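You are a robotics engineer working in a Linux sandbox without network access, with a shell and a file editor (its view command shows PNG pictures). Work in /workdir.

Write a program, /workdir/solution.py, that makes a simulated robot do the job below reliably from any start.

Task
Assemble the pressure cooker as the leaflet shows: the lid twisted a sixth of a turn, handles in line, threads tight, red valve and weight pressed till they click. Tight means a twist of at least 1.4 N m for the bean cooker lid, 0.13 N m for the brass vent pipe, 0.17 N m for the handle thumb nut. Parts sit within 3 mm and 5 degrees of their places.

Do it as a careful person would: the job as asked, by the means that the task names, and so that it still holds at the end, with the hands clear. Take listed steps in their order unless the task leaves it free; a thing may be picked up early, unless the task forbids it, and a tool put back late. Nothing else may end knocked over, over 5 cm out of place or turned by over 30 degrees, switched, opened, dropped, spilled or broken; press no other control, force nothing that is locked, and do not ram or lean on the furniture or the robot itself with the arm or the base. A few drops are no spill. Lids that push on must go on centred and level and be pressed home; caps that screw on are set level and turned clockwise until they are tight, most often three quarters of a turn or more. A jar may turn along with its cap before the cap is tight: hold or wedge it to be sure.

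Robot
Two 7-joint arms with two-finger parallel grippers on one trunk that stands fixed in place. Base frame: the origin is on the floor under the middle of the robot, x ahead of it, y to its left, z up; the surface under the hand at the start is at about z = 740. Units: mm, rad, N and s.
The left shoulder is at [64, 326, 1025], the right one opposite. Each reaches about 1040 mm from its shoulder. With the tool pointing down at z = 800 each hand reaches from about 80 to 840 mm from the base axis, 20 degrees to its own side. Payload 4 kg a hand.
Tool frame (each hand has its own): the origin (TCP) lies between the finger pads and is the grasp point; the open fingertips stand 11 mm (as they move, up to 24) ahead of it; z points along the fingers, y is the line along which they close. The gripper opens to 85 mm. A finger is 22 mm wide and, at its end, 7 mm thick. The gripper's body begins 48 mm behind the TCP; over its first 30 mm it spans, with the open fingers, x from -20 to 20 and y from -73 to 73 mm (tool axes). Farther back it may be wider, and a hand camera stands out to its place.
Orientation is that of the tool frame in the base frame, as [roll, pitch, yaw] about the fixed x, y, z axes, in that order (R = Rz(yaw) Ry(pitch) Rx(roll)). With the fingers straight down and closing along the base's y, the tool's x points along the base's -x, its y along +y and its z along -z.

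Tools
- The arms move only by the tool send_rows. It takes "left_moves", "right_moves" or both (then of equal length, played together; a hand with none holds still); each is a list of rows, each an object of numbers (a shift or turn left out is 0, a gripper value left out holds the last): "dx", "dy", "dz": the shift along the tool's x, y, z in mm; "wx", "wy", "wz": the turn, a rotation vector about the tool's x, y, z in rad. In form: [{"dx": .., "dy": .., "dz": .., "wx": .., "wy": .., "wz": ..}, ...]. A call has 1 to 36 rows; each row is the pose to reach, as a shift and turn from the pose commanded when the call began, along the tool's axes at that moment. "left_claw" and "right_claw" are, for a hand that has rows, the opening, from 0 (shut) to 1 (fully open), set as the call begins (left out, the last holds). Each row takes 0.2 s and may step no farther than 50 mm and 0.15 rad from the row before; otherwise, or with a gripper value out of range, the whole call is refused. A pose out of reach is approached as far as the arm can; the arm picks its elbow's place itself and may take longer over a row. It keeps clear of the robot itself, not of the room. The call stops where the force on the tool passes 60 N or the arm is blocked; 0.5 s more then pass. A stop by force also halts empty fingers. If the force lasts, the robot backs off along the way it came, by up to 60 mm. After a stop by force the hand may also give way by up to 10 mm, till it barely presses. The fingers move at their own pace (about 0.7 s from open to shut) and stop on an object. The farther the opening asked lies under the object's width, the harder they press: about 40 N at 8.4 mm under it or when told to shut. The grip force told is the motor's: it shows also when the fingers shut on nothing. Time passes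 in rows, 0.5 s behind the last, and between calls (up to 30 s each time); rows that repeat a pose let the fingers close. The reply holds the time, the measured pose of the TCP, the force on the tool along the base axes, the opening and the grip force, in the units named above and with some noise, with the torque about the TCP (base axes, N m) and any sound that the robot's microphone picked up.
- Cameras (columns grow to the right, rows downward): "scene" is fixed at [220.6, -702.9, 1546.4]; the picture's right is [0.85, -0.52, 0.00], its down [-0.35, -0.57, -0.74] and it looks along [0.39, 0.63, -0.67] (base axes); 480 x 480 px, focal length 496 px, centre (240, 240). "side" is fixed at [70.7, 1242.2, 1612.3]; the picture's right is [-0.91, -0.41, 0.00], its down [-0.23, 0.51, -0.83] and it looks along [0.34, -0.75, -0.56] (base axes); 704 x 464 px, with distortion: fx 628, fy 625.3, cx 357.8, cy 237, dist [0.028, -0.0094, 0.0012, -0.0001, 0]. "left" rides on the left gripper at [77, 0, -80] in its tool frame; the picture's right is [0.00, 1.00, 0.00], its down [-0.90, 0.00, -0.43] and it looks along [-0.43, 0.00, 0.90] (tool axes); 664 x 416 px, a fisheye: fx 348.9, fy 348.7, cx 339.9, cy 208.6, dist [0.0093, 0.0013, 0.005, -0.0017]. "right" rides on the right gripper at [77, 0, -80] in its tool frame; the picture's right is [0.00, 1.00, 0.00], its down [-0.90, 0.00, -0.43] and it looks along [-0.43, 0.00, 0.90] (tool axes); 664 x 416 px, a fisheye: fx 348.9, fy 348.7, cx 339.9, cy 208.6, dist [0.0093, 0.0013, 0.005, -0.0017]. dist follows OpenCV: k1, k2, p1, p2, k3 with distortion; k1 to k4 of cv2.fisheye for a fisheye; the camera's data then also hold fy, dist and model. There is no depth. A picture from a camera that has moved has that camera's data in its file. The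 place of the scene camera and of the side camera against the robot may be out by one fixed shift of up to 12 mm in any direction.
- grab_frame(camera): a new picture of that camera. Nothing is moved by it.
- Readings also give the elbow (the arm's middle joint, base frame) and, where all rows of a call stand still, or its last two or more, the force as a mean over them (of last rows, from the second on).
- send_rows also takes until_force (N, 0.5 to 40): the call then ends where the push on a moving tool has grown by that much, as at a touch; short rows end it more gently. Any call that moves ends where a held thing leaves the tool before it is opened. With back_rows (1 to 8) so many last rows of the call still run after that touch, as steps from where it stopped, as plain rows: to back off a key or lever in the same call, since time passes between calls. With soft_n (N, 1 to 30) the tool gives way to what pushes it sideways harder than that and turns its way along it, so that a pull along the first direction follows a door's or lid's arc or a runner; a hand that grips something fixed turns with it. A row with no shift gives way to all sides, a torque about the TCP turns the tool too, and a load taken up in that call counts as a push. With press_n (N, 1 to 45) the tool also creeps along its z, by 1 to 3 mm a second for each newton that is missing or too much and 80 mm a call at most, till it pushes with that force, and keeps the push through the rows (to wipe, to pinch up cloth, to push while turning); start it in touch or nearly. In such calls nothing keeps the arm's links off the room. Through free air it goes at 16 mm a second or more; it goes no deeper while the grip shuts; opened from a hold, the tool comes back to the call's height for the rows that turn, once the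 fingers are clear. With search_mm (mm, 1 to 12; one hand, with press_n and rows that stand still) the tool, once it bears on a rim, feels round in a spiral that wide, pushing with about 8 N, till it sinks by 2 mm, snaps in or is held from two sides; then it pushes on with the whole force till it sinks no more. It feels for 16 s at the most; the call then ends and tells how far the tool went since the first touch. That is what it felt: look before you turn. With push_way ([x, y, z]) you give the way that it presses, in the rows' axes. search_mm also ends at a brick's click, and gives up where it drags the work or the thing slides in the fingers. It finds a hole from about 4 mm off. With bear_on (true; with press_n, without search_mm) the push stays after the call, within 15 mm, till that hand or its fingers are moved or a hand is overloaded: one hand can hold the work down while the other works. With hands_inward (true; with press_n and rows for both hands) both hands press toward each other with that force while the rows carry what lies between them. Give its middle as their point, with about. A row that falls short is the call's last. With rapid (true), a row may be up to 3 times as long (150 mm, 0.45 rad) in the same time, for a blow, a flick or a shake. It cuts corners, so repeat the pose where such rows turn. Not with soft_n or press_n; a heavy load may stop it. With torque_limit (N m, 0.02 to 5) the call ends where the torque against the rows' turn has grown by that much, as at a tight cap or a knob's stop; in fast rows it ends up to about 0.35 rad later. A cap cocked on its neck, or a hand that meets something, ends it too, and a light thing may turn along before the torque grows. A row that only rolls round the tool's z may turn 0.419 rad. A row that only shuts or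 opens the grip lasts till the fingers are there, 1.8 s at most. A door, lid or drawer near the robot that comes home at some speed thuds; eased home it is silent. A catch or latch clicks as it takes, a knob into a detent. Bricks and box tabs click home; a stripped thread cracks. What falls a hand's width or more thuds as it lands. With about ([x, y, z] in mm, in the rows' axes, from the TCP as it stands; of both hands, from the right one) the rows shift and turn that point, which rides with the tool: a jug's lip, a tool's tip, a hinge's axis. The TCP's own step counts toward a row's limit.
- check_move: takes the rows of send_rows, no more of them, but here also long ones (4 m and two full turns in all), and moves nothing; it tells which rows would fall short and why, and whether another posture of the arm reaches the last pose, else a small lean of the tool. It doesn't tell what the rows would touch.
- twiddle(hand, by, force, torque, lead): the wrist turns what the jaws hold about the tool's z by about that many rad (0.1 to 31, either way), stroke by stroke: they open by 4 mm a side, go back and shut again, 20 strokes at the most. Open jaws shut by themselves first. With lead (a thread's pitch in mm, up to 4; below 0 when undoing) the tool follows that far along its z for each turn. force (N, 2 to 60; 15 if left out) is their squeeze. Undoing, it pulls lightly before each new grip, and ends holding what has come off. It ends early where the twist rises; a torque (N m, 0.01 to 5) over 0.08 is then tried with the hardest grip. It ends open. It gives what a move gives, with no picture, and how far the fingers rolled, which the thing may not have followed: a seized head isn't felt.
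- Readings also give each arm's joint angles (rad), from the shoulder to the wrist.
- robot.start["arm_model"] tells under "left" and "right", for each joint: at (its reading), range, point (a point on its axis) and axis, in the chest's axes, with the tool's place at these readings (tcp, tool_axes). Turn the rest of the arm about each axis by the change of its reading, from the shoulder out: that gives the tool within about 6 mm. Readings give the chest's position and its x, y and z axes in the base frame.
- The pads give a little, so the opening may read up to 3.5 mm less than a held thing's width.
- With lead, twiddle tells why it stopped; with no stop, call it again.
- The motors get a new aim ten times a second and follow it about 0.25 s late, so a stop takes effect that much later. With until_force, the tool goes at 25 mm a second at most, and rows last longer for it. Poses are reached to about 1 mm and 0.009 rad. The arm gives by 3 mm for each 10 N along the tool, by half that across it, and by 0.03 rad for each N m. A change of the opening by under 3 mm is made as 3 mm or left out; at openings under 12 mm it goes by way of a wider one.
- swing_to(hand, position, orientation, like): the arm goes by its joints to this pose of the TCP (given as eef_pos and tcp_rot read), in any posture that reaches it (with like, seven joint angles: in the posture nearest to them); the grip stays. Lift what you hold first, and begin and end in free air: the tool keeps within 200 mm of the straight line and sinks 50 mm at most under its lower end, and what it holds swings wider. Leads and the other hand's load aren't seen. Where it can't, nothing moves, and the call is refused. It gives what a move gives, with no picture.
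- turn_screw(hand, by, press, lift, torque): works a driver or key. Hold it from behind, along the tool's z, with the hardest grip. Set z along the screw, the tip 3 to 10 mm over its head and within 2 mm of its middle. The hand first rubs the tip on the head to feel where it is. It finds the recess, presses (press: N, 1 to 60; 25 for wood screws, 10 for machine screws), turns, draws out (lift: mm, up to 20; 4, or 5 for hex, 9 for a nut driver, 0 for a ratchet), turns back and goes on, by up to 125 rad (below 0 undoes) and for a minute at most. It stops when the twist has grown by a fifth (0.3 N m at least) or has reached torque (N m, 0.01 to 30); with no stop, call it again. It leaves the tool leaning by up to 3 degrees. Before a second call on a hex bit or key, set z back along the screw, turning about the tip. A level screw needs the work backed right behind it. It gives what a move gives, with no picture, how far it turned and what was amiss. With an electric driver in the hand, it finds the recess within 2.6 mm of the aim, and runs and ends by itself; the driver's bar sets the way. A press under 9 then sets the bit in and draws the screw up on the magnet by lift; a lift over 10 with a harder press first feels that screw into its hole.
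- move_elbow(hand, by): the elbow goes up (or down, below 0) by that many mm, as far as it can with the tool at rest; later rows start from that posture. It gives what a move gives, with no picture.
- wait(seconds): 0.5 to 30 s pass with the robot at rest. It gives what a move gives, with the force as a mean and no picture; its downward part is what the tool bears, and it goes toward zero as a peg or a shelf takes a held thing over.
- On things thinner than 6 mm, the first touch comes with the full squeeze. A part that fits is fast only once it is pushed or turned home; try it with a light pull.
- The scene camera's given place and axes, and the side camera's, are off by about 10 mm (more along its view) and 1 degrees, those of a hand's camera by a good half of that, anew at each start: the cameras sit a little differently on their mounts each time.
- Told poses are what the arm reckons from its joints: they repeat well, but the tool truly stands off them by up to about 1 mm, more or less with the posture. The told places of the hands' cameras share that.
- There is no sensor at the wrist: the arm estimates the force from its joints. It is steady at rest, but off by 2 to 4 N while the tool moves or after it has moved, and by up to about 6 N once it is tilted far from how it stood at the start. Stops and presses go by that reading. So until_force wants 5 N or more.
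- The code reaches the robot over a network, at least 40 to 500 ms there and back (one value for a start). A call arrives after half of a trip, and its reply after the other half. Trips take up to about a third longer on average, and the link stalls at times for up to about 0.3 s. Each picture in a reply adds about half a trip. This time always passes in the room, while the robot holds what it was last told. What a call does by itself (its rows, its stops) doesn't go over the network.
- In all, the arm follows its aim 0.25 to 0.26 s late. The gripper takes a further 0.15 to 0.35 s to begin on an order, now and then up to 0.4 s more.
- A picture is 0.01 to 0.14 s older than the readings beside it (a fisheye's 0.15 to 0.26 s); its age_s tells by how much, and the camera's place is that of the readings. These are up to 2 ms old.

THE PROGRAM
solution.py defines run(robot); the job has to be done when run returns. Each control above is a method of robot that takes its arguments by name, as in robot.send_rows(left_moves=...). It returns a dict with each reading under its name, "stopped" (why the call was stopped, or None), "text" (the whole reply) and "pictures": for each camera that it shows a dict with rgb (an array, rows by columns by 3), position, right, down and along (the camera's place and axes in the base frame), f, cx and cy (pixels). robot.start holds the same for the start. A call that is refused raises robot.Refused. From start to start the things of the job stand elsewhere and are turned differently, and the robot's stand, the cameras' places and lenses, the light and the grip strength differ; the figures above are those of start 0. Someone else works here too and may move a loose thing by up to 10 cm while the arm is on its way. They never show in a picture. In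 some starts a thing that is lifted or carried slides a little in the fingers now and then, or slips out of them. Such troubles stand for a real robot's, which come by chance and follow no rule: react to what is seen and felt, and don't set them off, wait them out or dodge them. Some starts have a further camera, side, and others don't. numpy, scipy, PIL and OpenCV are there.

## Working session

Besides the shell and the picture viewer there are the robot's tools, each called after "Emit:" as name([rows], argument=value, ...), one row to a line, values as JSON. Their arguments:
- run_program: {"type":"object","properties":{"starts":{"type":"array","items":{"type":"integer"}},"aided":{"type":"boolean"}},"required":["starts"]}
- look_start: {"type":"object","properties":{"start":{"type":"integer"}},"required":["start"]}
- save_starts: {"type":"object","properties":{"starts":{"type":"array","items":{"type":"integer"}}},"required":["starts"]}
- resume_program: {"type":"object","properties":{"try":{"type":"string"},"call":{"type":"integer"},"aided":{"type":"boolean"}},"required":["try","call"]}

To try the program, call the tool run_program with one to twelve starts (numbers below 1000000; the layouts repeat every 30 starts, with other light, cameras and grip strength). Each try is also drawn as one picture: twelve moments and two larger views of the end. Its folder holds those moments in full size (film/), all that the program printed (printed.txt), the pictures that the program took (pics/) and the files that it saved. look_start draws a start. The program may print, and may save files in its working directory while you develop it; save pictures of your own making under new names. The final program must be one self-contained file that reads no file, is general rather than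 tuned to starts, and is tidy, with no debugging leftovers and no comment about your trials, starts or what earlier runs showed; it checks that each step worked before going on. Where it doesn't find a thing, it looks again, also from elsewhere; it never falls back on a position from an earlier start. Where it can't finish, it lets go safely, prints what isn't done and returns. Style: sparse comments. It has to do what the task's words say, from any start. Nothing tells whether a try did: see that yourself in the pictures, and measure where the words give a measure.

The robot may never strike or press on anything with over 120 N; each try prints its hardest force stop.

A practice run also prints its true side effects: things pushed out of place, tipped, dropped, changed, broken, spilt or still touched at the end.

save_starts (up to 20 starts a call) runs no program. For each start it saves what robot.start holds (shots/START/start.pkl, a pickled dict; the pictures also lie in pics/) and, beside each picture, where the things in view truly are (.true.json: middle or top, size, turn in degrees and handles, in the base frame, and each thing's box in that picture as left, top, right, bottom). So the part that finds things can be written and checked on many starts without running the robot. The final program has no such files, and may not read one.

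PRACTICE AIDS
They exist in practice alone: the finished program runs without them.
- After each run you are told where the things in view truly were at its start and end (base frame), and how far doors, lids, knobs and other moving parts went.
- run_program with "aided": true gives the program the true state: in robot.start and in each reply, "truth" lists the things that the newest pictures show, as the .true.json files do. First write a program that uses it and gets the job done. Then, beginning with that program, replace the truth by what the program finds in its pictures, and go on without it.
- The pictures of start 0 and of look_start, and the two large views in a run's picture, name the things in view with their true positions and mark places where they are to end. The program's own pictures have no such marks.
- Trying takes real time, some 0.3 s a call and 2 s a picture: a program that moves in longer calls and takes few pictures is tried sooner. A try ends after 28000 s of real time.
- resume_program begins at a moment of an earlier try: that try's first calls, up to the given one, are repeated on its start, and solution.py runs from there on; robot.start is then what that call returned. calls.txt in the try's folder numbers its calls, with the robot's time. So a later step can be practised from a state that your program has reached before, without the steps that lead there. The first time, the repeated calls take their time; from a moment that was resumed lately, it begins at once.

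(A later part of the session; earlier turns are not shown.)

```bash
cd /workdir/dev && cat p6_scene.py p7_look.py
```

```text
# ---------------------------------------------------------------- where the things are

class Scene:
    def __init__(self):
        self.shapes, self.poses, self.joined = dict(SHAPES), {}, set()

    def cloud(self, name):
        return self.poses[name](self.shapes[name].cloud)

    def points(self, but=None):
        return np.concatenate([np.zeros((0, 3))] + [self.cloud(name) for name in self.poses if name != but])

    def attach(self, name, host):
        self.shapes[host] = self.shapes[host].plus(self.shapes[name], self.poses[host].inv @ self.poses.pop(name))
        self.joined.add(name)

    def covers(self, name, point):
        """The other things that are near enough to hide a part of this one."""
        reach = KINDS[name].radius + KINDS[name].half + 40
        return [(self.shapes[other], pose) for other, pose in self.poses.items()
                if other != name and np.linalg.norm((self.cloud(other) - point)[:, :2], axis=1).min() < reach]

    def burdens(self, name):
        """The small parts that lie on a large one."""
        return [other for other in SMALL if other in self.poses and name not in SMALL
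                and nearest(self.cloud(other)[:, :2], self.cloud(name)[:, :2]) < 3]

    def rate(self, name, pose, views, slack=FLAT, spans=(8, 4, 2, 2)):
        """Fits a thing to the views. Gives its pose and a score from its edges, its paint and its support."""
        shape, kind = self.shapes[name], KINDS[name]
        pose, score = fit(shape, pose, views, slack, spans, self.covers(name, pose.p))
        share = 0.4 if kind.paint == "steel" else 0.7
        score *= 1 - share + share * painted(shape, pose, views)
        cloud = pose(shape.cloud[::3])
        if kind.tilts and abs(cloud[:, 2].min() - TABLE) > 2.5:
            near = self.points(name)
            if cloud[:, 2].min() < TABLE or nearest(cloud, near[np.abs(near - pose.p).max(1) < 60]) > 3.5:
                score *= 0.6
        return pose, score

    def match(self, name, point, yaw, views):
        """The best pose for a thing seen at a point, and its score."""
        shape, kind = self.shapes[name], KINDS[name]
        views = best_views(views, point) or ([] if kind.tilts else views)
        if not views:
            return Pose(point), 0.0
        if not kind.tilts:
            yaws = [yaw, yaw + math.pi] if kind.half else [0] if name == "ring" else np.arange(0, 360, 4) * DEG
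            poses = [level(point, yaw) @ Pose(-np.array(kind.middle)) for yaw in yaws]
            shifts = np.c_[grid((4, 2), (4, 2)), np.zeros(25)]
            tries = sorted((scan(shape, pose, views, shifts, 120) for pose in poses), key=lambda t: -t[0])
            tries = tries[:2 if kind.half else 1]
            return max((self.rate(name, pose, views) for _, pose in tries), key=lambda t: t[1])
        below = self.points(name)
        below = below[(np.linalg.norm((below - point)[:, :2], axis=1) < 14) & (below[:, 2] < point[2] + 25), 2]
        top = below.max(initial=TABLE)
        rests = np.unique(np.maximum(top - np.arange(0, 30, 4), TABLE))
        sight = np.mean([(view.eye - point) / (view.eye - point)[2] for view in views], 0)
        shifts = np.c_[grid((7.5, 1.5), (7.5, 1.5)), np.zeros(121)]
        shifts = (shifts + (rests - TABLE)[:, None, None] * sight).reshape(-1, 3)
        tries = []
        for R in attitudes(kind):
            pose = Pose(point - R @ kind.middle, R)
            response, pose = scan(shape, pose + sight * (TABLE - pose(shape.cloud)[:, 2].min()), views, shifts, 40)
            tries.append((response, pose))
        tries.sort(key=lambda t: -t[0])
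        plain = [t for t in tries if abs(t[1].axis[2]) > 0.999]
        tries = tries[:6] + [t for t in plain if t[1].axis[2] > 0][:1] + [t for t in plain if t[1].axis[2] < 0][:1]
        return max((self.settle(name, pose, views) for _, pose in tries), key=lambda t: t[1])

    def settle(self, name, pose, views):
        """Fits a small part that may be tilted, and takes it as standing if that fits about as well."""
        pose, score = self.rate(name, pose, views, FREE, (4, 3, 2))
        if abs(pose.axis[2]) > 0.94:
            plumb = pose.turned(turn_of(turn_onto(pose.axis, UP * np.sign(pose.axis[2]))), middle(name, pose))
            plumb, plain = self.rate(name, plumb, views, (8, 8, 2, 1e-4, 1e-4, 0.3), (3, 2))
            if plain * 1.08 > score:
                return plumb, plain * 1.08
        return pose, score * (0.8 if len(KINDS[name].tilts) < 9 and abs(pose.axis[2]) < 0.6 else 1)

    def holds_still(self, name, pose, view, score):
        """Whether a later view shows a thing at its pose, or is too much hidden to tell."""
        shape = self.shapes[name]
        seen = seen_edges(shape, pose, view, self.covers(name, pose.p))[2].sum()
        return seen < 12 or self.rate(name, pose, [view], (1, 1, 0.1, 1e-4, 1e-4, 1e-3), (3, 2))[1] > 0.45 * score

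    def find(self, name, views, area, tries=5, height=None):
        """Searches an area for a thing. Gives the poses that it may have, with their scores, the best first."""
        kind, found = KINDS[name], []
        height = height or TABLE + (13 if kind.tilts else kind.middle[2])
        for _, point, yaw in sorted(sightings(kind, views, height, *area), key=lambda s: -s[0]):
            if len(found) < tries and not self.taken(name, point):
                found.append(self.match(name, point, yaw, views))
                if found[-1][1] > 1.7 * kind.least:
                    break
        return sorted(found, key=lambda t: -t[1])

    def taken(self, name, point):
        """Whether what shows at a point is some other thing."""
        for other, pose in self.poses.items():
            x, y, z = pose.inv(point) - KINDS[other].middle
            off = math.hypot(max(abs(x) - KINDS[other].half, 0), y, z * (other in SMALL))
            if name in SMALL and other not in (name, "ring", "board") and off < KINDS[other].radius and z < 15:
                return True
            if {name, other} == {"ring", "lid"} and off < 40:
                return True
        return False


# ---------------------------------------------------------------- keeping clear

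def hand_boxes(gap):
    """The hand as boxes that reach back without end: x from, x to, |y| from, |y| to, and z of the front."""
    tip, half = tip_reach(gap), gap / 2
    return np.array([(-11, 11, half, half + 7, tip), (-9, 9, half, half + 14, tip - 6),
                     (-20, 20, half, half + 29, tip - 38), (-20, 20, 0, 74, -47), (-57, 38, 0, 39, -85),
                     (38, 100, 0, 16, -83), (0, 80, 0, 53, -143), (-60, 60, 0, 60, -265)], float)


def clearance(tool, gap, points):
    """How near the hand comes to the points."""
    q, boxes = tool.inv(points), hand_boxes(gap)
    x, y, z = q[:, :1], np.abs(q[:, 1:2]), q[:, 2:]
    out = np.maximum.reduce([boxes[:, 0] - x, x - boxes[:, 1], boxes[:, 2] - y, y - boxes[:, 3], z - boxes[:, 4]])
    return float(out.min(initial=1e3))


def lowest(tool, gap):
    """The height of the hand's lowest point."""
    boxes, (a, b, c) = hand_boxes(gap), tool.R[2]
    heights = np.minimum(a * boxes[:, 0], a * boxes[:, 1]) - abs(b) * boxes[:, 3] + c * boxes[:, 4]
    heights[0] += 5.35 * (abs(a) + abs(c) - math.hypot(a, c))
    return tool.p[2] + heights.min()


class Obstacles:
    def __init__(self, points):
        self.points, self.tree = points, cKDTree(points)

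    def room(self, tool, gap, load=None, floor=TABLE):
        """How near a hand and its load come to the obstacles or the floor."""
        near = self.points[np.abs(self.points - tool([0, 0, -120]))[:, :2].max(1) < 210]
        room = min(clearance(tool, gap, near), lowest(tool, gap) - floor)
        if load:
            cloud = SHAPES[load.name].cloud
            cloud = (tool @ load.pose)(cloud[::len(cloud) // 300])
            room = min(room, cloud[:, 2].min() - floor, self.tree.query(cloud, distance_upper_bound=60)[0].min())
        return room


def leaning(arm, point, yaw, lean, distance):
    """A tool pose that points at a point from a distance, leaning away from the shoulder."""
    tool = hand(point + UP * distance, yaw)
    return tool.turned(np.cross(way(arm.bearing(point)), UP) * lean, point)


def raised(arm, pose, height):
    """The pose at no less than a height, drawn in as far as the arm needs."""
    pose = Pose(at(pose.p, max(height, pose.p[2])), pose.R)
    while norm(pose([0, 0, -309.5]) - arm.shoulder) > 722:
        pose -= way(arm.bearing(pose.p)) * 5
    return pose


# ---------------------------------------------------------------- moving about and looking

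SWEEP = {"left": ((640, 520), (480, 330), (640, 150)), "right": ((480, -60), (640, -240), (480, -400), (620, -560))}


class Lookout:
    def __init__(self, robot):
        self.link = Link(robot)
        self.left, self.right = self.arms = Arm(self.link, "left"), Arm(self.link, "right")
        self.scene, self.table, self.views = Scene(), None, []

    def travel(self, arm, goal, opening=None, alone=True):
        """Moves over the things to a pose in free air."""
        if alone:
            self.park(self.right if arm is self.left else self.left)
        obstacles, gap = Obstacles(self.scene.points()), max(arm.gap, opening or 0)
        for height in np.arange(min(arm.aim.p[2], goal.p[2]), 1085, 20):
            stops = raised(arm, arm.aim, height), raised(arm, goal, height)
            if all(obstacles.room(pose, gap, arm.load, TABLE + 20) > 20 for pose in [stops[0], *arm.route(*stops, 25)]):
                break
        arm.go(*stops, goal, opening=opening, step=30 if arm.load else 45)

    def park(self, arm):
        if norm(arm.aim.p - arm.home.p) > 5:
            self.travel(arm, arm.home, alone=False)
            arm.swing(arm.home)

    def sweep(self, twist=0.0):
        """Looks over the whole table; with a twist, from other places."""
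        views = {}
        for arm in self.arms:
            for x, y in SWEEP[arm.name]:
                pose = hand([x - 100 * abs(twist), y - 150 * twist, 1060], twist, 25 * DEG)
                self.travel(arm, pose, None if arm.load else 85)
                views[arm.look()] = arm
        return views

    def search(self, name, views):
        """The poses at which a thing may be seen on the table or, if it is small, on the lid."""
        scene, kind = self.scene, KINDS[name]
        found = scene.find(name, views, table_area(views, 245) + [[-12], [12]])
        if name == "washer" and "board" in scene.poses:
            pose, score = scene.match(name, scene.poses["board"](PEG), 0, views)
            found.append((pose, 2 * score))
        if name in SMALL and "pot" in scene.joined and "lid" in scene.poses:
            lid = scene.poses["lid"]
            studs = lid([[x, 0, 45] for x in (0, SOCKET_X, STUD_X, PIN_X)])
            found += [t for t in scene.find(name, views, around(lid.p, 100), 4, lid.p[2] + 38)
                      if nearest([middle(name, t[0])], studs) > 16]
        return sorted((t for t in found if t[1] > 0.4 * kind.least), key=lambda t: -t[1])

    def survey(self):
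        """Finds all things, and on the way how the cameras sit."""
        for arm in self.arms:
            arm.swing(arm.home)
        for arm in self.arms:
            if not (arm.calibrate() or arm.calibrate()):
                raise Trouble(f"the {arm.name} camera does not show the fingers")
        views = self.sweep()
        self.table = table_area(views)
        for name, kind in KINDS.items():
            for view, arm in views.items():
                view.camera = view.tool @ arm.mount
            found = self.search(name, list(views))
            sure = found and found[0][1] > max(1.2 * kind.least, 1.6 * max([t[1] for t in found[1:]], default=0))
            if sure:
                self.scene.poses[name] = found[0][0]
            if not sure or name in ("lid", "ring"):
                self.locate(name, {"lid": self.left, "ring": self.right}.get(name), leads=[t[0] for t in found])

    def inspect(self, arm, point, distance):
        """Views a point from three sides."""
        obstacles, views = Obstacles(self.scene.points()), []
        yaws = np.array([-90, 0, 90]) * DEG * (1 if arm.split(arm.aim)[1] < 0 else -1)
        for yaw in yaws + arm.bearing(point):
            for extra, lean in itertools.product((0, 25, 55, 90, 130, 180), (0, 8, 16, 24, 32, 40)):
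                pose = leaning(arm, point, yaw, lean * DEG, distance + extra)
                if arm.reaches(pose) and obstacles.room(pose, arm.gap if arm.load else 85, arm.load) > 21:
                    self.travel(arm, pose, None if arm.load else 85)
                    views.append(arm.look())
                    break
        return views

    def examine(self, name, guess, arm, spot):
        """Looks closely where a thing should be. Gives its pose or None, and other places where it may be."""
        scene, kind = self.scene, KINDS[name]
        scene.poses[name], cloud = guess, guess(scene.shapes[name].cloud)
        point, centre = middle(name, guess), (cloud.min(0) + cloud.max(0)) / 2
        arm = arm or min(self.arms, key=lambda a: a.span(point))
        if spot is not None:
            views = self.inspect(arm, guess(spot), 45)
        else:
            views = self.inspect(arm, at(centre, point[2]), 70 if name in SMALL else 150)
        del scene.poses[name]
        if len(views) < 2:
            return None, []
        if name in SMALL:
            found = [scene.settle(name, guess, views), *scene.find(name, views, around(point, 18), 2, point[2])]
        else:
            found = [scene.rate(name, guess, views), scene.match(name, point, guess.yaw, views)]
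        pose, score = max(found, key=lambda t: t[1])
        if score > kind.least and scene.holds_still(name, pose, views[-1], score):
            if not arm.trimmed and name in ("lid", "ring"):
                pose = fit(SHAPES[name], pose, views, FLAT, (6, 4, 2, 2), lean=0.005)[0]
                arm.mount, arm.trimmed = views[0].tool.inv @ views[0].camera, True
            self.views = views
            return pose, []
        found = scene.find(name, views[-2:], around(point, 130), 4, None if name in SMALL else point[2])
        return None, [pose for pose, score in found if score > 0.6 * kind.least]

    def locate(self, name, arm=None, spot=None, leads=None):
        """Finds a thing exactly: where it was, else near there, else anywhere on the table."""
        leads = leads or [pose for other, pose in self.scene.poses.items() if other == name]
        for twist in (0.45, -0.45, None):
            tried = []
            while leads and len(tried) < 6:
                tried.append(leads.pop(0))
                pose, more = self.examine(name, tried[-1], arm, spot)
                if pose:
                    self.scene.poses[name] = pose
                    return pose
                leads = [p for p in more if sum(norm(p.p - t.p) < 12 for t in tried) < 2][:2] + leads
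            if twist:
                leads = [pose for pose, _ in self.search(name, list(self.sweep(twist)))]
                arm = arm if arm and arm.load else None
        raise Trouble(f"the {name} was not found")
```

```bash
cd /workdir/dev && cat p8_handle.py
```

```text
# ---------------------------------------------------------------- gripping

# How a thing is gripped: its width there, the heights between which the pads bear on it, the height of the
# fingertips when it is taken from straight above, and how far from its axis that is, along and across the jaws.
Hold = collections.namedtuple("Hold", "width low high tips along across")
HOLDS = {
    "pot": Hold(15, 113, 123, 89, 0, 94), "ring": Hold(10, 0, 9.5, 2.5, 0, 93), "lid": Hold(7.2, 41.5, 53, 43.2, 0, 0),
    "handle": Hold(29.8, 0, 17.6, 2.5, 30, 0), "weight": Hold(31.6, 13.8, 27.5, 9, 0, 0),
    "valve": Hold(17.5, 7.4, 17.7, 9.5, 0, 0), "pipe": Hold(19, 0, 14, 2.5, 0, 0),
    "washer": Hold(22.4, 0, 2.7, -5, 0, 0), "nut": Hold(24.4, 0, 11.8, 2.5, 0, 0),
}
Load = collections.namedtuple("Load", "name pose width")
Plan = collections.namedtuple("Plan", "arm grip width opening final")


def righted(name, pose):
    """The same pose with its axis upward, if the thing looks alike from both ends."""
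    if name in ("nut", "washer") and pose.axis[2] < 0:
        return pose.turned(pose.R[:, 0] * math.pi, middle(name, pose))
    return pose


def pad_frames(name):
    """The places of the jaws' middle on a thing, with y along the line of closing."""
    hold = HOLDS[name]
    for yaw in np.arange(0, 360, 180 if name == "handle" else 15) * DEG:
        for across in {hold.across, -hold.across}:
            yield level([hold.along, 0, 0], yaw) @ hand([0, across, 0], 0)


def plain_grips(name, pose):
    """Grips from above on a standing thing. What is to be screwed or slid is taken with a plumb hand."""
    hold = HOLDS[name]
    tips, centre = max(hold.tips, TABLE + 0.5 - pose.p[2]), UP * (hold.low + hold.high) / 2
    for frame in pad_frames(name) if pose.tilt < 4 * DEG else ():
        for pitch in (0,) if name in ("nut", "pipe", "pot") else (0, 20 * DEG):
            tool = (frame + UP * (tips + tip_reach(hold.width))).turned(frame.R[:, 1] * pitch, frame.p + centre)
            yield level(pose.p, pose.yaw) @ (tool + UP * (tips - lowest(tool, hold.width)))


def leaning_grips(name, pose):
    """Grips across a thing's axis or on its ends: the tool's pose, the width, and how deep it lies between the pads."""
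    hold, length = HOLDS[name], SHAPES[name].cloud[:, 2].max()
    if name in SMALL and 4 * DEG < pose.tilt < 176 * DEG:
        pose = Pose(pose.p, turn(UP * heading(pose.axis)) @ turn([0, pose.tilt, 0]))
    band = np.linspace(hold.low, hold.high, 7)[:, None] * UP
    ways = [(pose.R @ frame.R[:, 1], pose(frame.p + band), hold.width) for frame in pad_frames(name)]
    ways += [(pose.axis * side, pose([UP * length / 2] * 7), length) for side in (1, -1) if name in SMALL]
    for y, line, width in ways:
        down, tip = unit(y * y[2] - UP), tip_reach(width)
        for pitch in np.arange(-40, 60, 5) * DEG if abs(y[2]) < 0.3 else ():
            R = np.c_[np.cross(y, down), y, down] @ turn([0, pitch, 0])
            for x, depth in itertools.product((-5, 0, 5), (0, 2, 4, 6, 9)):
                tool = Pose(line[3] - R @ [x, 0, tip - depth], R)
                q = (line - tool.p) @ R
                deep = np.clip(np.minimum(11 - np.abs(q[:, 0]), tip - q[:, 2]), 0, 6).mean()
                if deep > 0.12 * (hold.high - hold.low) and lowest(tool, width + 14) > TABLE + 1.2:
                    yield tool, width, deep - 4 * (width != hold.width)


def landings(load):
    """The pitches of the hand at which a load can be set down, and whether it then stands."""
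    name, held, width = load
    lean = math.atan2(held.axis[0], -held.axis[2])
    tilts = {"nut": (0, 180), "washer": (0, 180)}.get(name, (0, 90, -90) if name in SMALL else (0,))
    ways = [(wrap(lean - tilt * DEG), abs(tilt) != 90) for tilt in tilts]
    for pitch, stands in ways if abs(held.axis[1]) < 0.7 else [(0, False)]:
        tool = hand(UP, 0, pitch)
        bottom = (tool @ held)(SHAPES[name].cloud[::3])[:, 2].min()
        if -41 * DEG < pitch < 61 * DEG and (name == "washer" or lowest(tool, width + 14) > bottom + 0.3):
            yield pitch, stands


def way_in(grip):
    """The way from which a grip is approached: as nearly from above as the jaws allow."""
    y = grip.R[:, 1]
    return unit(UP - y * y[2])


class Handler(Lookout):
    def __init__(self, robot):
        super().__init__(robot)
        self.reserved = np.zeros((0, 3))

    def best_grip(self, name, choices, final=False):
        """The best of the choices (worth, arm, tool pose, width) that is in reach and has room, or None."""
        others, own, plans = Obstacles(self.scene.points(name)), Obstacles(self.scene.cloud(name)), []
        for worth, arm, grip, width in sorted(choices, key=lambda c: -c[0]):
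            if plans and worth + 14 < max(plan[0] for plan in plans) or len(plans) > 60:
                break
            if not arm.reaches(grip, grip + UP * 25):
                continue
            for slack, opening in (2, width + 16), (0, width + 8):
                room = min(others.room(grip, gap, floor=0) for gap in (width, opening))
                if room > 1.2 and (name != "lid" or own.room(grip, opening) > 0.8):
                    above = min(others.room(grip + way_in(grip) * rise, opening) for rise in (20, 45, 80, 120))
                    if above > 2:
                        plans.append((worth + slack + 1.5 * min(room, above, 8), Plan(arm, grip, width, opening, final)))
        return max(plans, key=lambda plan: plan[0])[1] if plans else None

    def plan_take(self, name, seats):
        """A grip from above with which a thing can be brought to one of its seats."""
        pose = self.scene.poses[name] = righted(name, self.scene.poses[name])
        choices = [(-arm.strain(grip), arm, grip, HOLDS[name].width) for grip in plain_grips(name, pose) for arm in self.arms
                   if arm.reaches(grip) and self.best_seat(arm, grip.inv @ pose, seats)]
        return self.best_grip(name, choices, True)

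    @staticmethod
    def best_seat(arm, held, seats):
        """Of the poses that a load may be given, the one that the arm reaches with most ease, or None."""
        for seat in sorted(seats, key=lambda seat: arm.strain(seat @ held.inv)):
            if arm.reaches(seat @ held.inv, seat @ held.inv + UP * 45):
                return seat
        return None

    def plan_shift(self, name):
        """A grip with which a thing can be set down elsewhere, standing if that can be."""
        pose = self.scene.poses[name] = righted(name, self.scene.poses[name])
        arms = [arm for arm in self.arms if arm.span(pose.p) < 950]
        grips, choices = leaning_grips(name, pose), []
        if name == "washer" and pose.tilt < 4 * DEG:
            grips = [(grip, HOLDS[name].width, 0) for grip in plain_grips(name, pose)]
        for grip, width, deep in grips:
            ends = [100 * stands - 8 * abs(pitch) for pitch, stands in landings(Load(name, grip.inv @ pose, width))]
            if ends:
                worth = max(ends) + 6 * deep - 30 * abs(grip.R[2, 1])
                choices += [(worth - arm.strain(grip), arm, grip, width) for arm in arms]
        return self.best_grip(name, choices)

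    def reach_for(self, name, planner):
        """Plans a grip, has that arm look at the thing, plans anew and shuts the jaws on it. Gives the plan."""
        scene, looked = self.scene, None
        if name not in scene.poses:
            self.locate(name)
        for _ in range(6):
            plan = planner()
            if plan is None and looked:
                raise Trouble(f"no grip on the {name} was found")
            if plan is None or plan.arm is not looked:
                looked = plan.arm if plan else min(self.arms, key=lambda a: a.span(scene.poses[name].p))
                self.locate(name, looked)
                continue
            arm, grip, width, opening, _ = plan
            known, back = scene.poses[name], way_in(grip)
            self.travel(arm, raised(arm, grip + back * 45, 0), opening)
            view, score = arm.look(), scene.rate(name, known, self.views, spans=(2,))[1]
            if not scene.holds_still(name, known, view, score):
                looked = None
                continue
            pose = scene.rate(name, known, [*self.views, view], (1, 1, 0.5, 1e-4, 1e-4, 1e-3), (3, 2))[0]
            grip += pose.p - known.p
            arm.go(grip + back * 25, step=15)
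            if arm.move(grip, step=4, until_force=9)["stopped"] and norm(arm.pose.p - grip.p) > 2.5:
                raise Trouble(f"the fingers met something on their way to the {name}")
            if abs(arm.jaws(0) - width) > 3.6:
                raise Trouble(f"the jaws missed the {name}")
            held, centre = arm.pose.inv @ pose, (grip.inv @ pose).p[1]
            arm.load = Load(name, held + np.array([0, centre - held.p[1], 0]), width)
            del scene.poses[name]
            return plan
        raise Trouble(f"the {name} did not stay in its place")

    def pick(self, name, planner):
        for other in self.scene.burdens(name) if name in self.scene.poses else ():
            self.shift(other)
        plan = self.reach_for(name, planner)
        arm = plan.arm
        arm.go(arm.aim + way_in(arm.aim) * 20, raised(arm, arm.aim + way_in(arm.aim) * 45, 0), step=10)
        if not self.holds(arm):
            raise Trouble(f"the {name} slipped out")
        return plan

    @staticmethod
    def holds(arm):
        return arm.load is not None and arm.gap > arm.load.width - 4.5

    def check_load(self, arm):
        """Sees how far the load has slid or tipped between the pads."""
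        name, held, width = arm.load
        view, shape = arm.look(), SHAPES[name]
        slack = {"ring": (2, 0.3, 3, 0.03, 0.03, 1e-4), "lid": (0.5, 0.1, 3, 0.01, 0.02, 0.05),
                 "handle": (0.5, 0.05, 3, 1e-4, 0.02, 0.003)}.get(name, (0.03, 0.03, 3, 1e-4, 0.002, 1e-4))
        pose = scan(shape, arm.pose @ held, [view], np.arange(-11, 2.1, 0.5)[:, None] * UP)[1]
        pose, score = fit(shape, pose, [view], slack, (4, 3, 2), frame=level(UP, arm.pose.yaw).R)
        if not self.holds(arm) or score < 0.2:
            raise Trouble(f"the {name} is not held as it was taken")
        arm.load = Load(name, arm.pose.inv @ pose, width)
        return arm.load.pose

    def places(self, arm, takers):
        """Tool poses that set the load down in a free place where a taker reaches it, the best first."""
        name, held, _ = arm.load
        cloud, taken = SHAPES[name].cloud, cKDTree(np.r_[self.scene.points(), self.reserved][:, :2])
        spots = grid((300, 15), (750, 15)) + [600, 0]
        spans = np.array([np.linalg.norm(spots - a.shoulder[:2], axis=1) for a in (arm, *takers)])
        strain = np.abs(spans[0] - 500) / 8 + np.maximum(spans[1:].min(0) - 600, 0)
        strain += np.linalg.norm(spots - arm.aim.p[:2], axis=1) / 15
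        for pitch, stands in sorted(landings(arm.load), key=lambda t: (not t[1], abs(t[0]))):
            ranked = []
            for yaw in np.arange(0, 360, 30) * DEG:
                tool = hand([0, 0, 0], yaw, pitch)
                outline = (tool @ held)(cloud)
                tool -= at(middle(name, tool @ held), outline[:, 2].min() - TABLE)
                outline = (tool @ held)(cloud[::len(cloud) // (12 if name in SMALL else 150)])[:, :2] + spots[:, None]
                inside = np.minimum(outline - self.table[0], self.table[1] - outline).min((1, 2))
                good = np.flatnonzero((inside > 12) & (spans[0] < 720) & (spans[1:].min(0) < 680))
                free = np.minimum(taken.query(outline[good], distance_upper_bound=90)[0].min(1), 2 * inside[good])
                bearings = np.arctan2(*(spots[good] - arm.shoulder[:2]).T[::-1])
                slant = 10 * np.abs(wrap(yaw - bearings))
                if not stands:
                    slant += 60 * np.abs(np.abs(wrap(heading((tool @ held).axis) - bearings)) - 100 * DEG)
                costs = strain[good] + slant - 2 * np.minimum(free, 80 if name in SMALL else 35)
                ranked += [(cost, tool + at(spots[k], 0)) for cost, k, f in zip(costs, good, free) if f > 8]
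            yield from (tool for _, tool in sorted(ranked, key=lambda t: t[0])[:1500])

    def put(self, arm, takers=None):
        """Sets the load down on the table."""
        name, held, width = arm.load
        obstacles, opening = Obstacles(self.scene.points()), width + 14
        for tool in self.places(arm, takers or [arm]):
            if arm.reaches(tool, tool + UP * 50) and all(
                    obstacles.room(tool + UP * rise, opening, arm.load, 0) > 7 for rise in (0, 40, 80)):
                break
        else:
            raise Trouble(f"there is no free place for the {name}")
        self.travel(arm, tool + UP * 35)
        arm.go(tool + UP * 14, step=10)
        arm.move(tool - UP * 3, step=2, until_force=5, settle=0)
        self.release(arm, opening, tool @ held)

    def release(self, arm, opening, pose):
        self.scene.poses[arm.load.name], arm.load = pose, None
        arm.jaws(opening)
        arm.go(arm.aim + UP * 20, raised(arm, arm.aim + UP * 50, 0), step=12)

    def shift(self, name, takers=None):
        self.put(self.pick(name, lambda: self.plan_shift(name)).arm, takers)

    def fetch(self, name, seats):
        """Takes a thing from straight above, after standing it up within reach if need be. Gives the arm."""
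        helds = [grip.inv @ seats[0] for grip in plain_grips(name, seats[0])][:4]
        takers = [arm for arm in self.arms if any(self.best_seat(arm, held, seats) for held in helds)] or self.arms
        for _ in range(6):
            plan = self.pick(name, lambda: self.plan_take(name, seats) or self.plan_shift(name))
            if plan.final:
                return plan.arm
            self.put(plan.arm, takers)
        raise Trouble(f"the {name} could not be stood up")

    def recover(self):
        """Frees the hands after a step has gone wrong."""
        for arm in self.arms:
            arm.rest()
            if arm.load and self.holds(arm) and arm.load.name != "pot":
                arm.move(raised(arm, arm.aim + UP * 40, 0), step=10, until_force=25)
                self.put(arm)
            elif norm(arm.aim.p - arm.home.p) > 5:
                arm.load = None
                arm.jaws(min(85, max(arm.gap + 14, 30)))
                arm.move(arm.aim + UP * 20, raised(arm, arm.aim + UP * 60, 0), step=10)
        for arm in self.arms:
            self.park(arm)
```

```bash
cd /workdir/dev && cat p9_job.py dbg.py
```

```text
# ---------------------------------------------------------------- the job

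LID_Z, LID_TURN, LID_TORQUE = 116.0, 60 * DEG, 2.1

# Where a part goes on the lid: how far along it, the height of the rim or stud that it must pass, how much lower it
# has surely done so, its height at home, and the twist with which it is screwed on.
Seat = collections.namedtuple("Seat", "x top entry home torque")
SEATS = {
    "handle": Seat(STUD_X, 65.7, 6, PLATE_TOP, 0), "nut": Seat(STUD_X, 65.7, 3, 53.4, 0.26),
    "valve": Seat(SOCKET_X, 39.1, 2.3, 31.5, 0), "washer": Seat(0, 53, 3, BOSS_TOP, 0),
    "pipe": Seat(0, 53, 2.3, 44.3, 0.2), "weight": Seat(0, 80.3, 6, 58.5, 0),
}
PROBES = [(0, 0), (0, 4), (0, 0)] + [r * way(a * DEG)[:2] for r, step in ((1.3, 60), (2.5, 40)) for a in range(0, 360, step)]


def seat_poses(place, any_yaw=True):
    return [place @ level([0, 0, 0], yaw) for yaw in np.arange(0, 360, 15 if any_yaw else 360) * DEG]


def bracket_grip(lid):
    return hand(lid([72, 0, 28.5 + tip_reach(21)]), lid.yaw)


def pot_grip(pot):
    return hand(pot([222, 0, 104]), pot.yaw, -25 * DEG)


class Assembly(Handler):
    @property
    def host(self):
        """What stands for the pot: the lid, once the two are one."""
        return "lid" if "pot" in self.scene.joined else "pot"

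    @staticmethod
    def can_mount(arm, name, pot):
        p = pot([SEATS[name].x, 0, LID_Z + SEATS[name].home + HOLDS[name].tips + 70])
        return arm.reaches(hand(p, arm.bearing(p), 0 if SEATS[name].torque else 20 * DEG))

    def workable(self, pot):
        """Whether the arms reach all that is left to do on a pot that stands so."""
        grips = [bracket_grip(pot @ level(UP * LID_Z, yaw)) + UP * 25 for yaw in (LID_TURN, 0)]
        if self.host == "pot" and not (self.left.reaches(*grips) and self.right.reaches(pot_grip(pot) + UP * 50)):
            return False
        return all(any(self.can_mount(arm, name, pot) for arm in self.arms) for name in SEATS if name not in self.scene.joined)

    def hindrances(self, now, goal, others):
        """What sliding the pot to a goal costs, and the things that are to be taken out of its way first."""
        shift, cost, blockers = (goal.p - now.p)[:2], 0, []
        for name, points in others.items():
            off = points[:, :2] - now.p[:2]
            along = np.clip(off @ shift / (shift @ shift + 1e-9), 0, 1)
            swept = np.linalg.norm(off - along[:, None] * shift, axis=1).min()
            hit = swept < min(104, np.linalg.norm(off, axis=1).min() - 1)
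            if name in SEATS:
                x, y, _ = goal.inv(self.scene.poses[name]([HOLDS[name].along, 0, 0]))
                hit |= min(math.hypot(x, y) - 107, math.hypot(max(abs(x - 175) - 70, 0), y) - 15) < 55
                cost += 200 * (not self.can_mount(min(self.arms, key=lambda arm: arm.span(points[0])), name, goal))
            if hit:
                cost += {"board": 3000, "lid": 300, "ring": 300, "washer": 300}.get(name, 60)
                blockers += [name] * (name != "board")
        return cost, blockers

    def plan_pot(self):
        """The best place for the pot, and the things to be taken out of its way."""
        scene, best = self.scene, (math.inf, None, [])
        now = level(at(scene.poses[self.host].p, TABLE), scene.poses[self.host].yaw)
        others = {name: scene.cloud(name)[::3] for name in scene.poses if name != self.host}
        moves = grid((260, 13), (220, 13), (30 * (self.host == "pot"), 15))
        efforts = 0.3 * np.hypot(*moves.T[:2]) + 2 * np.abs(moves[:, 2]) + 150 * moves.any(1)
        for effort, (x, y, yaw) in zip(np.sort(efforts), moves[np.argsort(efforts)]):
            goal = level(now.p + [x, y, 0], now.yaw + yaw * DEG)
            far = goal + np.array([10.0 * (effort > 0), 0, 0])
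            if effort < best[0] and goal.p[0] > self.table[0, 0] + 85 and self.workable(far):
                cost, blockers = self.hindrances(now, goal, others)
                best = min(best, (effort + cost, goal, blockers), key=lambda plan: plan[0])
        if best[1] is None:
            raise Trouble("there is no place for the pot that both arms reach")
        return best[1:]

    def plan_drag(self, goal):
        """A grip at the side that leads when the pot is slid."""
        name, pose, choices = self.host, self.scene.poses[self.host], []
        for grip, arm in itertools.product(plain_grips(name, pose), self.arms):
            end = (goal + UP * (pose.p[2] - TABLE)) @ pose.inv @ grip
            side = unit(at(end.p - goal.p, 0))
            if side @ way(goal.yaw) < 0.7 and arm.reaches(end, end + UP * 50):
                choices.append((40 * side @ unit(at(goal.p - pose.p, 0)) - arm.strain(grip), arm, grip, HOLDS[name].width))
        return self.best_grip(name, choices)

    def place_pot(self):
        """Slides the pot to where both arms can work on it."""
        scene, name = self.scene, self.host
        if name not in scene.poses:
            self.locate(name)
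        for _ in range(4):
            goal, blockers = self.plan_pot()
            shift = at(goal.p - scene.poses[name].p, 0)
            self.reserved = np.concatenate([goal(SHAPES["pot"].cloud[::4]) - shift * s for s in np.linspace(0, 1, 6)])
            for other in blockers:
                if self.plan_shift(other):
                    self.shift(other)
            self.reserved = self.reserved[:0]
            if norm(shift) < 1 and abs(wrap(goal.yaw - scene.poses[name].yaw)) < DEG:
                return
            plan = self.reach_for(name, lambda: self.plan_drag(goal))
            arm, held = plan.arm, plan.arm.load.pose
            arm.move((goal + UP * ((arm.aim @ held).p[2] - TABLE)) @ held.inv, step=5, pivot=held.p, until_force=25)
            self.release(arm, plan.width + 20, arm.pose @ held)
            self.locate(name)
        raise Trouble("the pot did not stay where it was put")

    def ready_pot(self):
        pose = self.scene.poses.get(self.host) or self.locate(self.host)
        if not self.workable(level(at(pose.p, TABLE), pose.yaw)):
            self.place_pot()
        return self.scene.poses[self.host]

    def aim_load(self, arm, seats, height):
        """Brings the load over one of its seats. Gives the tool pose that puts it there."""
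        for _ in range(2):
            seat = self.best_seat(arm, arm.load.pose, seats)
            if seat is None:
                raise Trouble(f"the place of the {arm.load.name} is out of reach")
            self.travel(arm, raised(arm, seat @ arm.load.pose.inv + UP * height, 0))
            before, held = arm.load.pose, self.check_load(arm)
            if norm(before.p - held.p) < 3:
                break
        return seat @ held.inv

    def feel(self, arm, tools, top, entry):
        """Lowers the load gently at one tool pose after the other till it passes what lies top above it."""
        tops = []
        for tool in tools:
            arm.approach(tool + UP * (max(tops, default=top) + 3))
            arm.move(tool - UP * 3, step=1.5, until_force=6, settle=0)
            height = arm.pose.p[2] - tool.p[2]
            if not self.holds(arm):
                break
            if height < max(tops, default=top) - entry:
                return height
            tops.append(height)
            arm.go(arm.aim + UP * 5, step=5)
        raise Trouble(f"the {arm.load.name} did not go on")

    def seal(self):
        scene = self.scene
        arm = self.fetch("ring", seat_poses(self.ready_pot() + UP * POT_LEDGE))
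        pot = self.locate("pot", arm)
        tool = self.aim_load(arm, seat_poses(pot + UP * POT_LEDGE), 35)
        tool += UP * max(0.5, pot.p[2] + POT_TOP + 0.8 - lowest(tool, arm.gap))
        arm.approach(tool + UP * 9)
        arm.move(tool, step=1.5, until_force=6)
        self.release(arm, 22, pot + UP * POT_LEDGE)
        pot = self.locate("pot", arm)
        ring, score = scene.rate("ring", pot + UP * POT_LEDGE, self.views, FREE)
        scene.poses["ring"] = ring
        if score < 0.15 or ring.tilt > 1.2 * DEG or norm(ring.p - pot.p - UP * POT_LEDGE) > 2.5:
            raise Trouble("the ring does not lie on the ledge")
        scene.attach("ring", "pot")

    def lid_is_on(self):
        lid, pot = self.scene.poses.get("lid"), self.scene.poses.get("pot")
        return bool(lid and pot) and norm((lid.p - pot.p)[:2]) < 4 and abs(lid.p[2] - pot.p[2] - LID_Z) < 3.5

    def set_lid(self):
        self.ready_pot()
        seat = self.locate("pot", self.left) @ level(UP * LID_Z, LID_TURN)
        arm = self.fetch("lid", [seat])
        tool = self.aim_load(arm, [seat], 35)
        tools = [tool.turned(UP * yaw * DEG) + np.r_[shift, 0] for shift, yaw in
                 (((0, 0), 0), ((0, 0), 2), ((0, 0), -2), ((2, 0), 0), ((-2, 0), 0), ((0, 2), 0), ((0, -2), 0))]
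        self.feel(arm, tools, 7, 3.5)
        self.release(arm, 25, arm.pose @ arm.load.pose)
        self.locate("lid", self.left)
        if not self.lid_is_on():
            raise Trouble("the lid does not sit on the pot")

    def clamp(self, arm, name, grip_of, width):
        """Shuts a hand on the closed pot, at a place given by the pose of the lid or the pot."""
        known = self.scene.poses[name]
        self.travel(arm, raised(arm, grip_of(known) + UP * 55, 0), width + 22, alone=arm is self.right)
        pose, score = self.scene.rate(name, known, [arm.look()], (2, 2, 0.1, 1e-4, 1e-4, 0.02), (6, 3, 2))
        grip = grip_of(pose if name == "lid" and score > KINDS[name].least else known)
        arm.go(grip + UP * 35, step=15)
        arm.move(grip, step=4, until_force=9)
        if norm(arm.pose.p - grip.p) > 3 or abs(arm.jaws(0) - width) > 4:
            raise Trouble(f"the {arm.name} hand has no hold on the {name}")

    def twist_lid(self):
        """The right hand holds the pot by its handle while the left one turns the lid by its bracket."""
        scene, left = self.scene, self.left
        self.clamp(self.right, "pot", pot_grip, 29)
        self.clamp(left, "lid", bracket_grip, 21)
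        lid, tight = scene.poses["lid"], False
        to_go, about = wrap(lid.yaw - scene.poses["pot"].yaw), left.pose.inv(at(lid.p, left.pose.p[2]))
        while to_go > -0.3 and not tight:
            step, more = 0.14 if to_go > 0.45 else 0.05, {"press_n": 8} if to_go > 0.65 else {}
            reply = left.send([row(vector=UP * step / 2)] + [row(vector=UP * step)] * 5, about=about.tolist(), **more)
            twist = left.read("moment")[2] + np.cross(left.pose.p - lid.p, left.read("mean force"))[2] / 1000
            to_go, tight = to_go - step, abs(twist) > LID_TORQUE
            if reply["stopped"]:
                break
        scene.poses["lid"] = level(lid.p, left.pose.yaw)
        for arm, opening in (left, 42), (self.right, 52):
            arm.jaws(opening)
            arm.aim = arm.pose
        for arm in self.arms:
            arm.go(arm.aim + UP * 25, raised(arm, arm.aim + UP * 60, 0), step=12)
        lid = self.locate("lid", left, [110, 0, 100])
        pot = level(at(lid.p, TABLE), scene.poses["pot"].yaw)
        pot = max((scene.rate("pot", level(pot.p, pot.yaw + yaw * DEG), self.views, (0.3, 0.3, 0.3, 1e-4, 1e-4, 0.1))
                   for yaw in (0, -2, 2, -4, 4)), key=lambda t: t[1])[0]
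        scene.poses["pot"] = pot
        if not (tight and self.lid_is_on() and abs(wrap(lid.yaw - pot.yaw)) < 3.5 * DEG):
            raise Trouble("the lid is not tight with the handles in line")
        scene.attach("pot", "lid")

    def close(self):
        if not self.lid_is_on():
            self.set_lid()
        self.twist_lid()

    def miss(self, name):
        """How far a part is beside its seat and above it."""
        lid, pose, seat = self.scene.poses.get("lid"), self.scene.poses.get(name), SEATS[name]
        if not (lid and pose):
            return math.inf, math.inf
        pose = lid.inv @ righted(name, pose)
        askew = pose.tilt > 5 * DEG or name == "handle" and abs(pose.yaw) > 3 * DEG
        return math.inf if askew else math.hypot(pose.p[0] - seat.x, pose.p[1]), pose.p[2] - seat.home

    def insert(self, name):
        """Brings a part onto its stud or into its socket. Gives the arm, which still holds it."""
        seat = SEATS[name]
        home, top = level([seat.x, 0, seat.home]), seat.top - seat.home
        arm = self.fetch(name, seat_poses(self.ready_pot() @ home, name != "handle"))
        lid = self.locate("lid", arm, [seat.x + HOLDS[name].along, 0, seat.top + 10 + HOLDS[name].tips])
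        tool = self.aim_load(arm, seat_poses(lid @ home, name != "handle"), top + 14)
        height = self.feel(arm, [tool + level(UP, tool.yaw).R[:, :2] @ probe for probe in PROBES], top, seat.entry)
        if name == "handle" and height > 5:
            tool = Pose(at(arm.pose.p, tool.p[2]), tool.R)
            tools = [tool.turned(UP * yaw * DEG, lid(home.p)) for yaw in (1, -1, 2, -2, 3, -3)]
            self.feel(arm, tools, height, 5)
        return arm

    def screw(self, arm, torque):
        for _ in range(4):
            stopped = self.link.call("twiddle", hand=arm.name, by=20, force=15, torque=torque, lead=1.0)["stopped"]
            arm.aim = arm.pose
            if "torque asked" in (stopped or ""):
                return True
        return False

    def press(self, arm, clicks):
        for force in (12, 20, 30, 42):
            if self.link.clicks == clicks:
                arm.rest(6, press_n=force, push_way=(-arm.aim.R[2]).tolist())
        return self.link.clicks > clicks

    def mount(self, name):
        scene, seat, clicks = self.scene, SEATS[name], self.link.clicks
        beside, above = self.miss(name)
        if beside < 2.5 and above < seat.top - seat.home - 1.5:
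            arm = self.reach_for(name, lambda: self.plan_take(name, [scene.poses[name]])).arm
        else:
            arm = self.insert(name)
        if seat.torque:
            fast = self.screw(arm, seat.torque)
        else:
            fast = name not in ("valve", "weight") or self.press(arm, clicks)
        home = level([seat.x, 0, seat.home])
        self.release(arm, HOLDS[name].width + 16, scene.poses["lid"] @ home)
        guess = self.locate("lid", arm, [seat.x, 0, seat.top + 25]) @ home
        found = [scene.rate(name, guess, self.views, FREE, (4, 3, 2))]
        if name in SMALL:
            found.append(scene.match(name, middle(name, guess), 0, self.views))
        scene.poses[name], score = max(found, key=lambda t: t[1])
        if score < 0.5 * KINDS[name].least:
            self.locate(name, arm)
        beside, above = self.miss(name)
        if not fast or beside > 2 or abs(above) > 1.8:
            raise Trouble(f"the {name} is not home")
        scene.attach(name, "lid")

    def attempt(self, step):
        """Carries out a step, anew if it goes wrong. Tells whether it worked."""
        for _ in range(5):
            try:
                step()
                return True
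            except Trouble as trouble:
                print(f"Setback: {trouble}.")
            try:
                self.recover()
            except Trouble as trouble:
                print(f"Setback: {trouble}.")
        return False


def run(robot):
    job = Assembly(robot)
    steps = [("finding the parts", job.survey), ("placing the pot", job.place_pot), ("the ring", job.seal),
             ("the lid", job.close)] + [(f"the {name}", functools.partial(job.mount, name)) for name in SEATS]
    steps.append(("taking the hands away", job.recover))
    for k, (_, step) in enumerate(steps):
        if not job.attempt(step):
            print("Not done: " + ", ".join(what for what, _ in steps[k:]) + ".")
            return
    print("The cooker is assembled.")


import pickle as _pk, os as _os
np.set_printoptions(precision=1, suppress=True, linewidth=170)
TRUTH = {}; QUIET = [False]
_N = [0]
NAMES = {'bean cooker pot':'pot','bean cooker lid':'lid','cooker sealing ring':'ring','valve board':'board','cooker lid handle':'handle','handle thumb nut':'nut','red safety valve':'valve','valve washer':'washer','brass vent pipe':'pipe','valve weight':'weight','pressure cooker leaflet':'leaflet'}
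def _note(rep):
    for t in rep.get('truth') or []: TRUTH[NAMES.get(t['name'],t['name'])] = t
_call = Link.call
def _logged(self, name, **a):
    if not TRUTH: _note(self.robot.start)
    rep = _call(self, name, **a); _N[0] += 1; _note(rep)
    if name != 'grab_frame':
        h = a.get('hand') or ('left' if 'left_moves' in a else 'right')
        extra = {k: (round(v,2) if isinstance(v,float) else v) for k, v in a.items() if not k.endswith('moves') and k not in ('hand','position','orientation','like','about')}
        known = ('clock','left_','right_','chest','left joints allow','right joints allow')
        text = ' | '.join(l for l in rep.get('text','').split('\n') if not l.startswith(known))
        text = text.replace('the commanded pose now lies on the row\'s line, as far along as the tool got','').replace('the force on the tool changed by as much as was asked','FORCE')
        if name == 'twiddle': text += str({k: v for k, v in rep.items() if not k.startswith(known) and k not in ('text','truth','pictures')})
        if h+'_eef_pos' in rep and not QUIET[0]:
            print(f"  #{_N[0]} {rep['clock']} {name[:4]} {h[0]} {extra or ''} p{rep[h+'_eef_pos']} F{rep[h+'_ft_force']} M{rep[h+'_moment']} g{rep[h+'_finger_gap']}/{rep[h+'_grasp_force']} {text}".replace(', ',','))
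    return rep
Link.call = _logged
_look = Arm.look
def _saved(self):
    v = _look(self); v.n = _N[0]; picture = self.link.readings['pictures'][self.name]
    _pk.dump(dict(picture, rgb=cv2.imencode('.jpg',picture['rgb'],[cv2.IMWRITE_JPEG_QUALITY,98,cv2.IMWRITE_JPEG_SAMPLING_FACTOR,cv2.IMWRITE_JPEG_SAMPLING_FACTOR_444])[1], pose=(self.pose.p, self.pose.R), mount=(self.mount.p, self.mount.R), gap=self.gap, truth=dict(TRUTH), hand=self.name), open(f'v{_N[0]:04d}.pkl', 'wb'))
    if not QUIET[0]: print(f'  #{_N[0]} look {self.name}')
    return v
Arm.look = _saved
def true_pose(n, T=None):
    t = (T or TRUTH)[n]; c = np.array(t['centre'], float); y = t['yaw']*DEG
    off = {'pot':71.5,'lid':29,'handle':76.5}.get(n,0)
    return level(at(c-off*way(y), c[2]-t['size'][2]/2), y)
def ps(p): return f"{p.p} yaw {p.yaw/DEG:.1f} tilt {p.tilt/DEG:.1f}"

_send = Arm.send
def _sent(self, *a, **k):
    r = _send(self, *a, **k); m = self.pose.p - self.aim.p
    if SHOWMISS: print('      miss', m, turn_of(self.pose.R @ self.aim.R.T)*1000)
    return r
Arm.send = _sent
SHOWMISS = False
```

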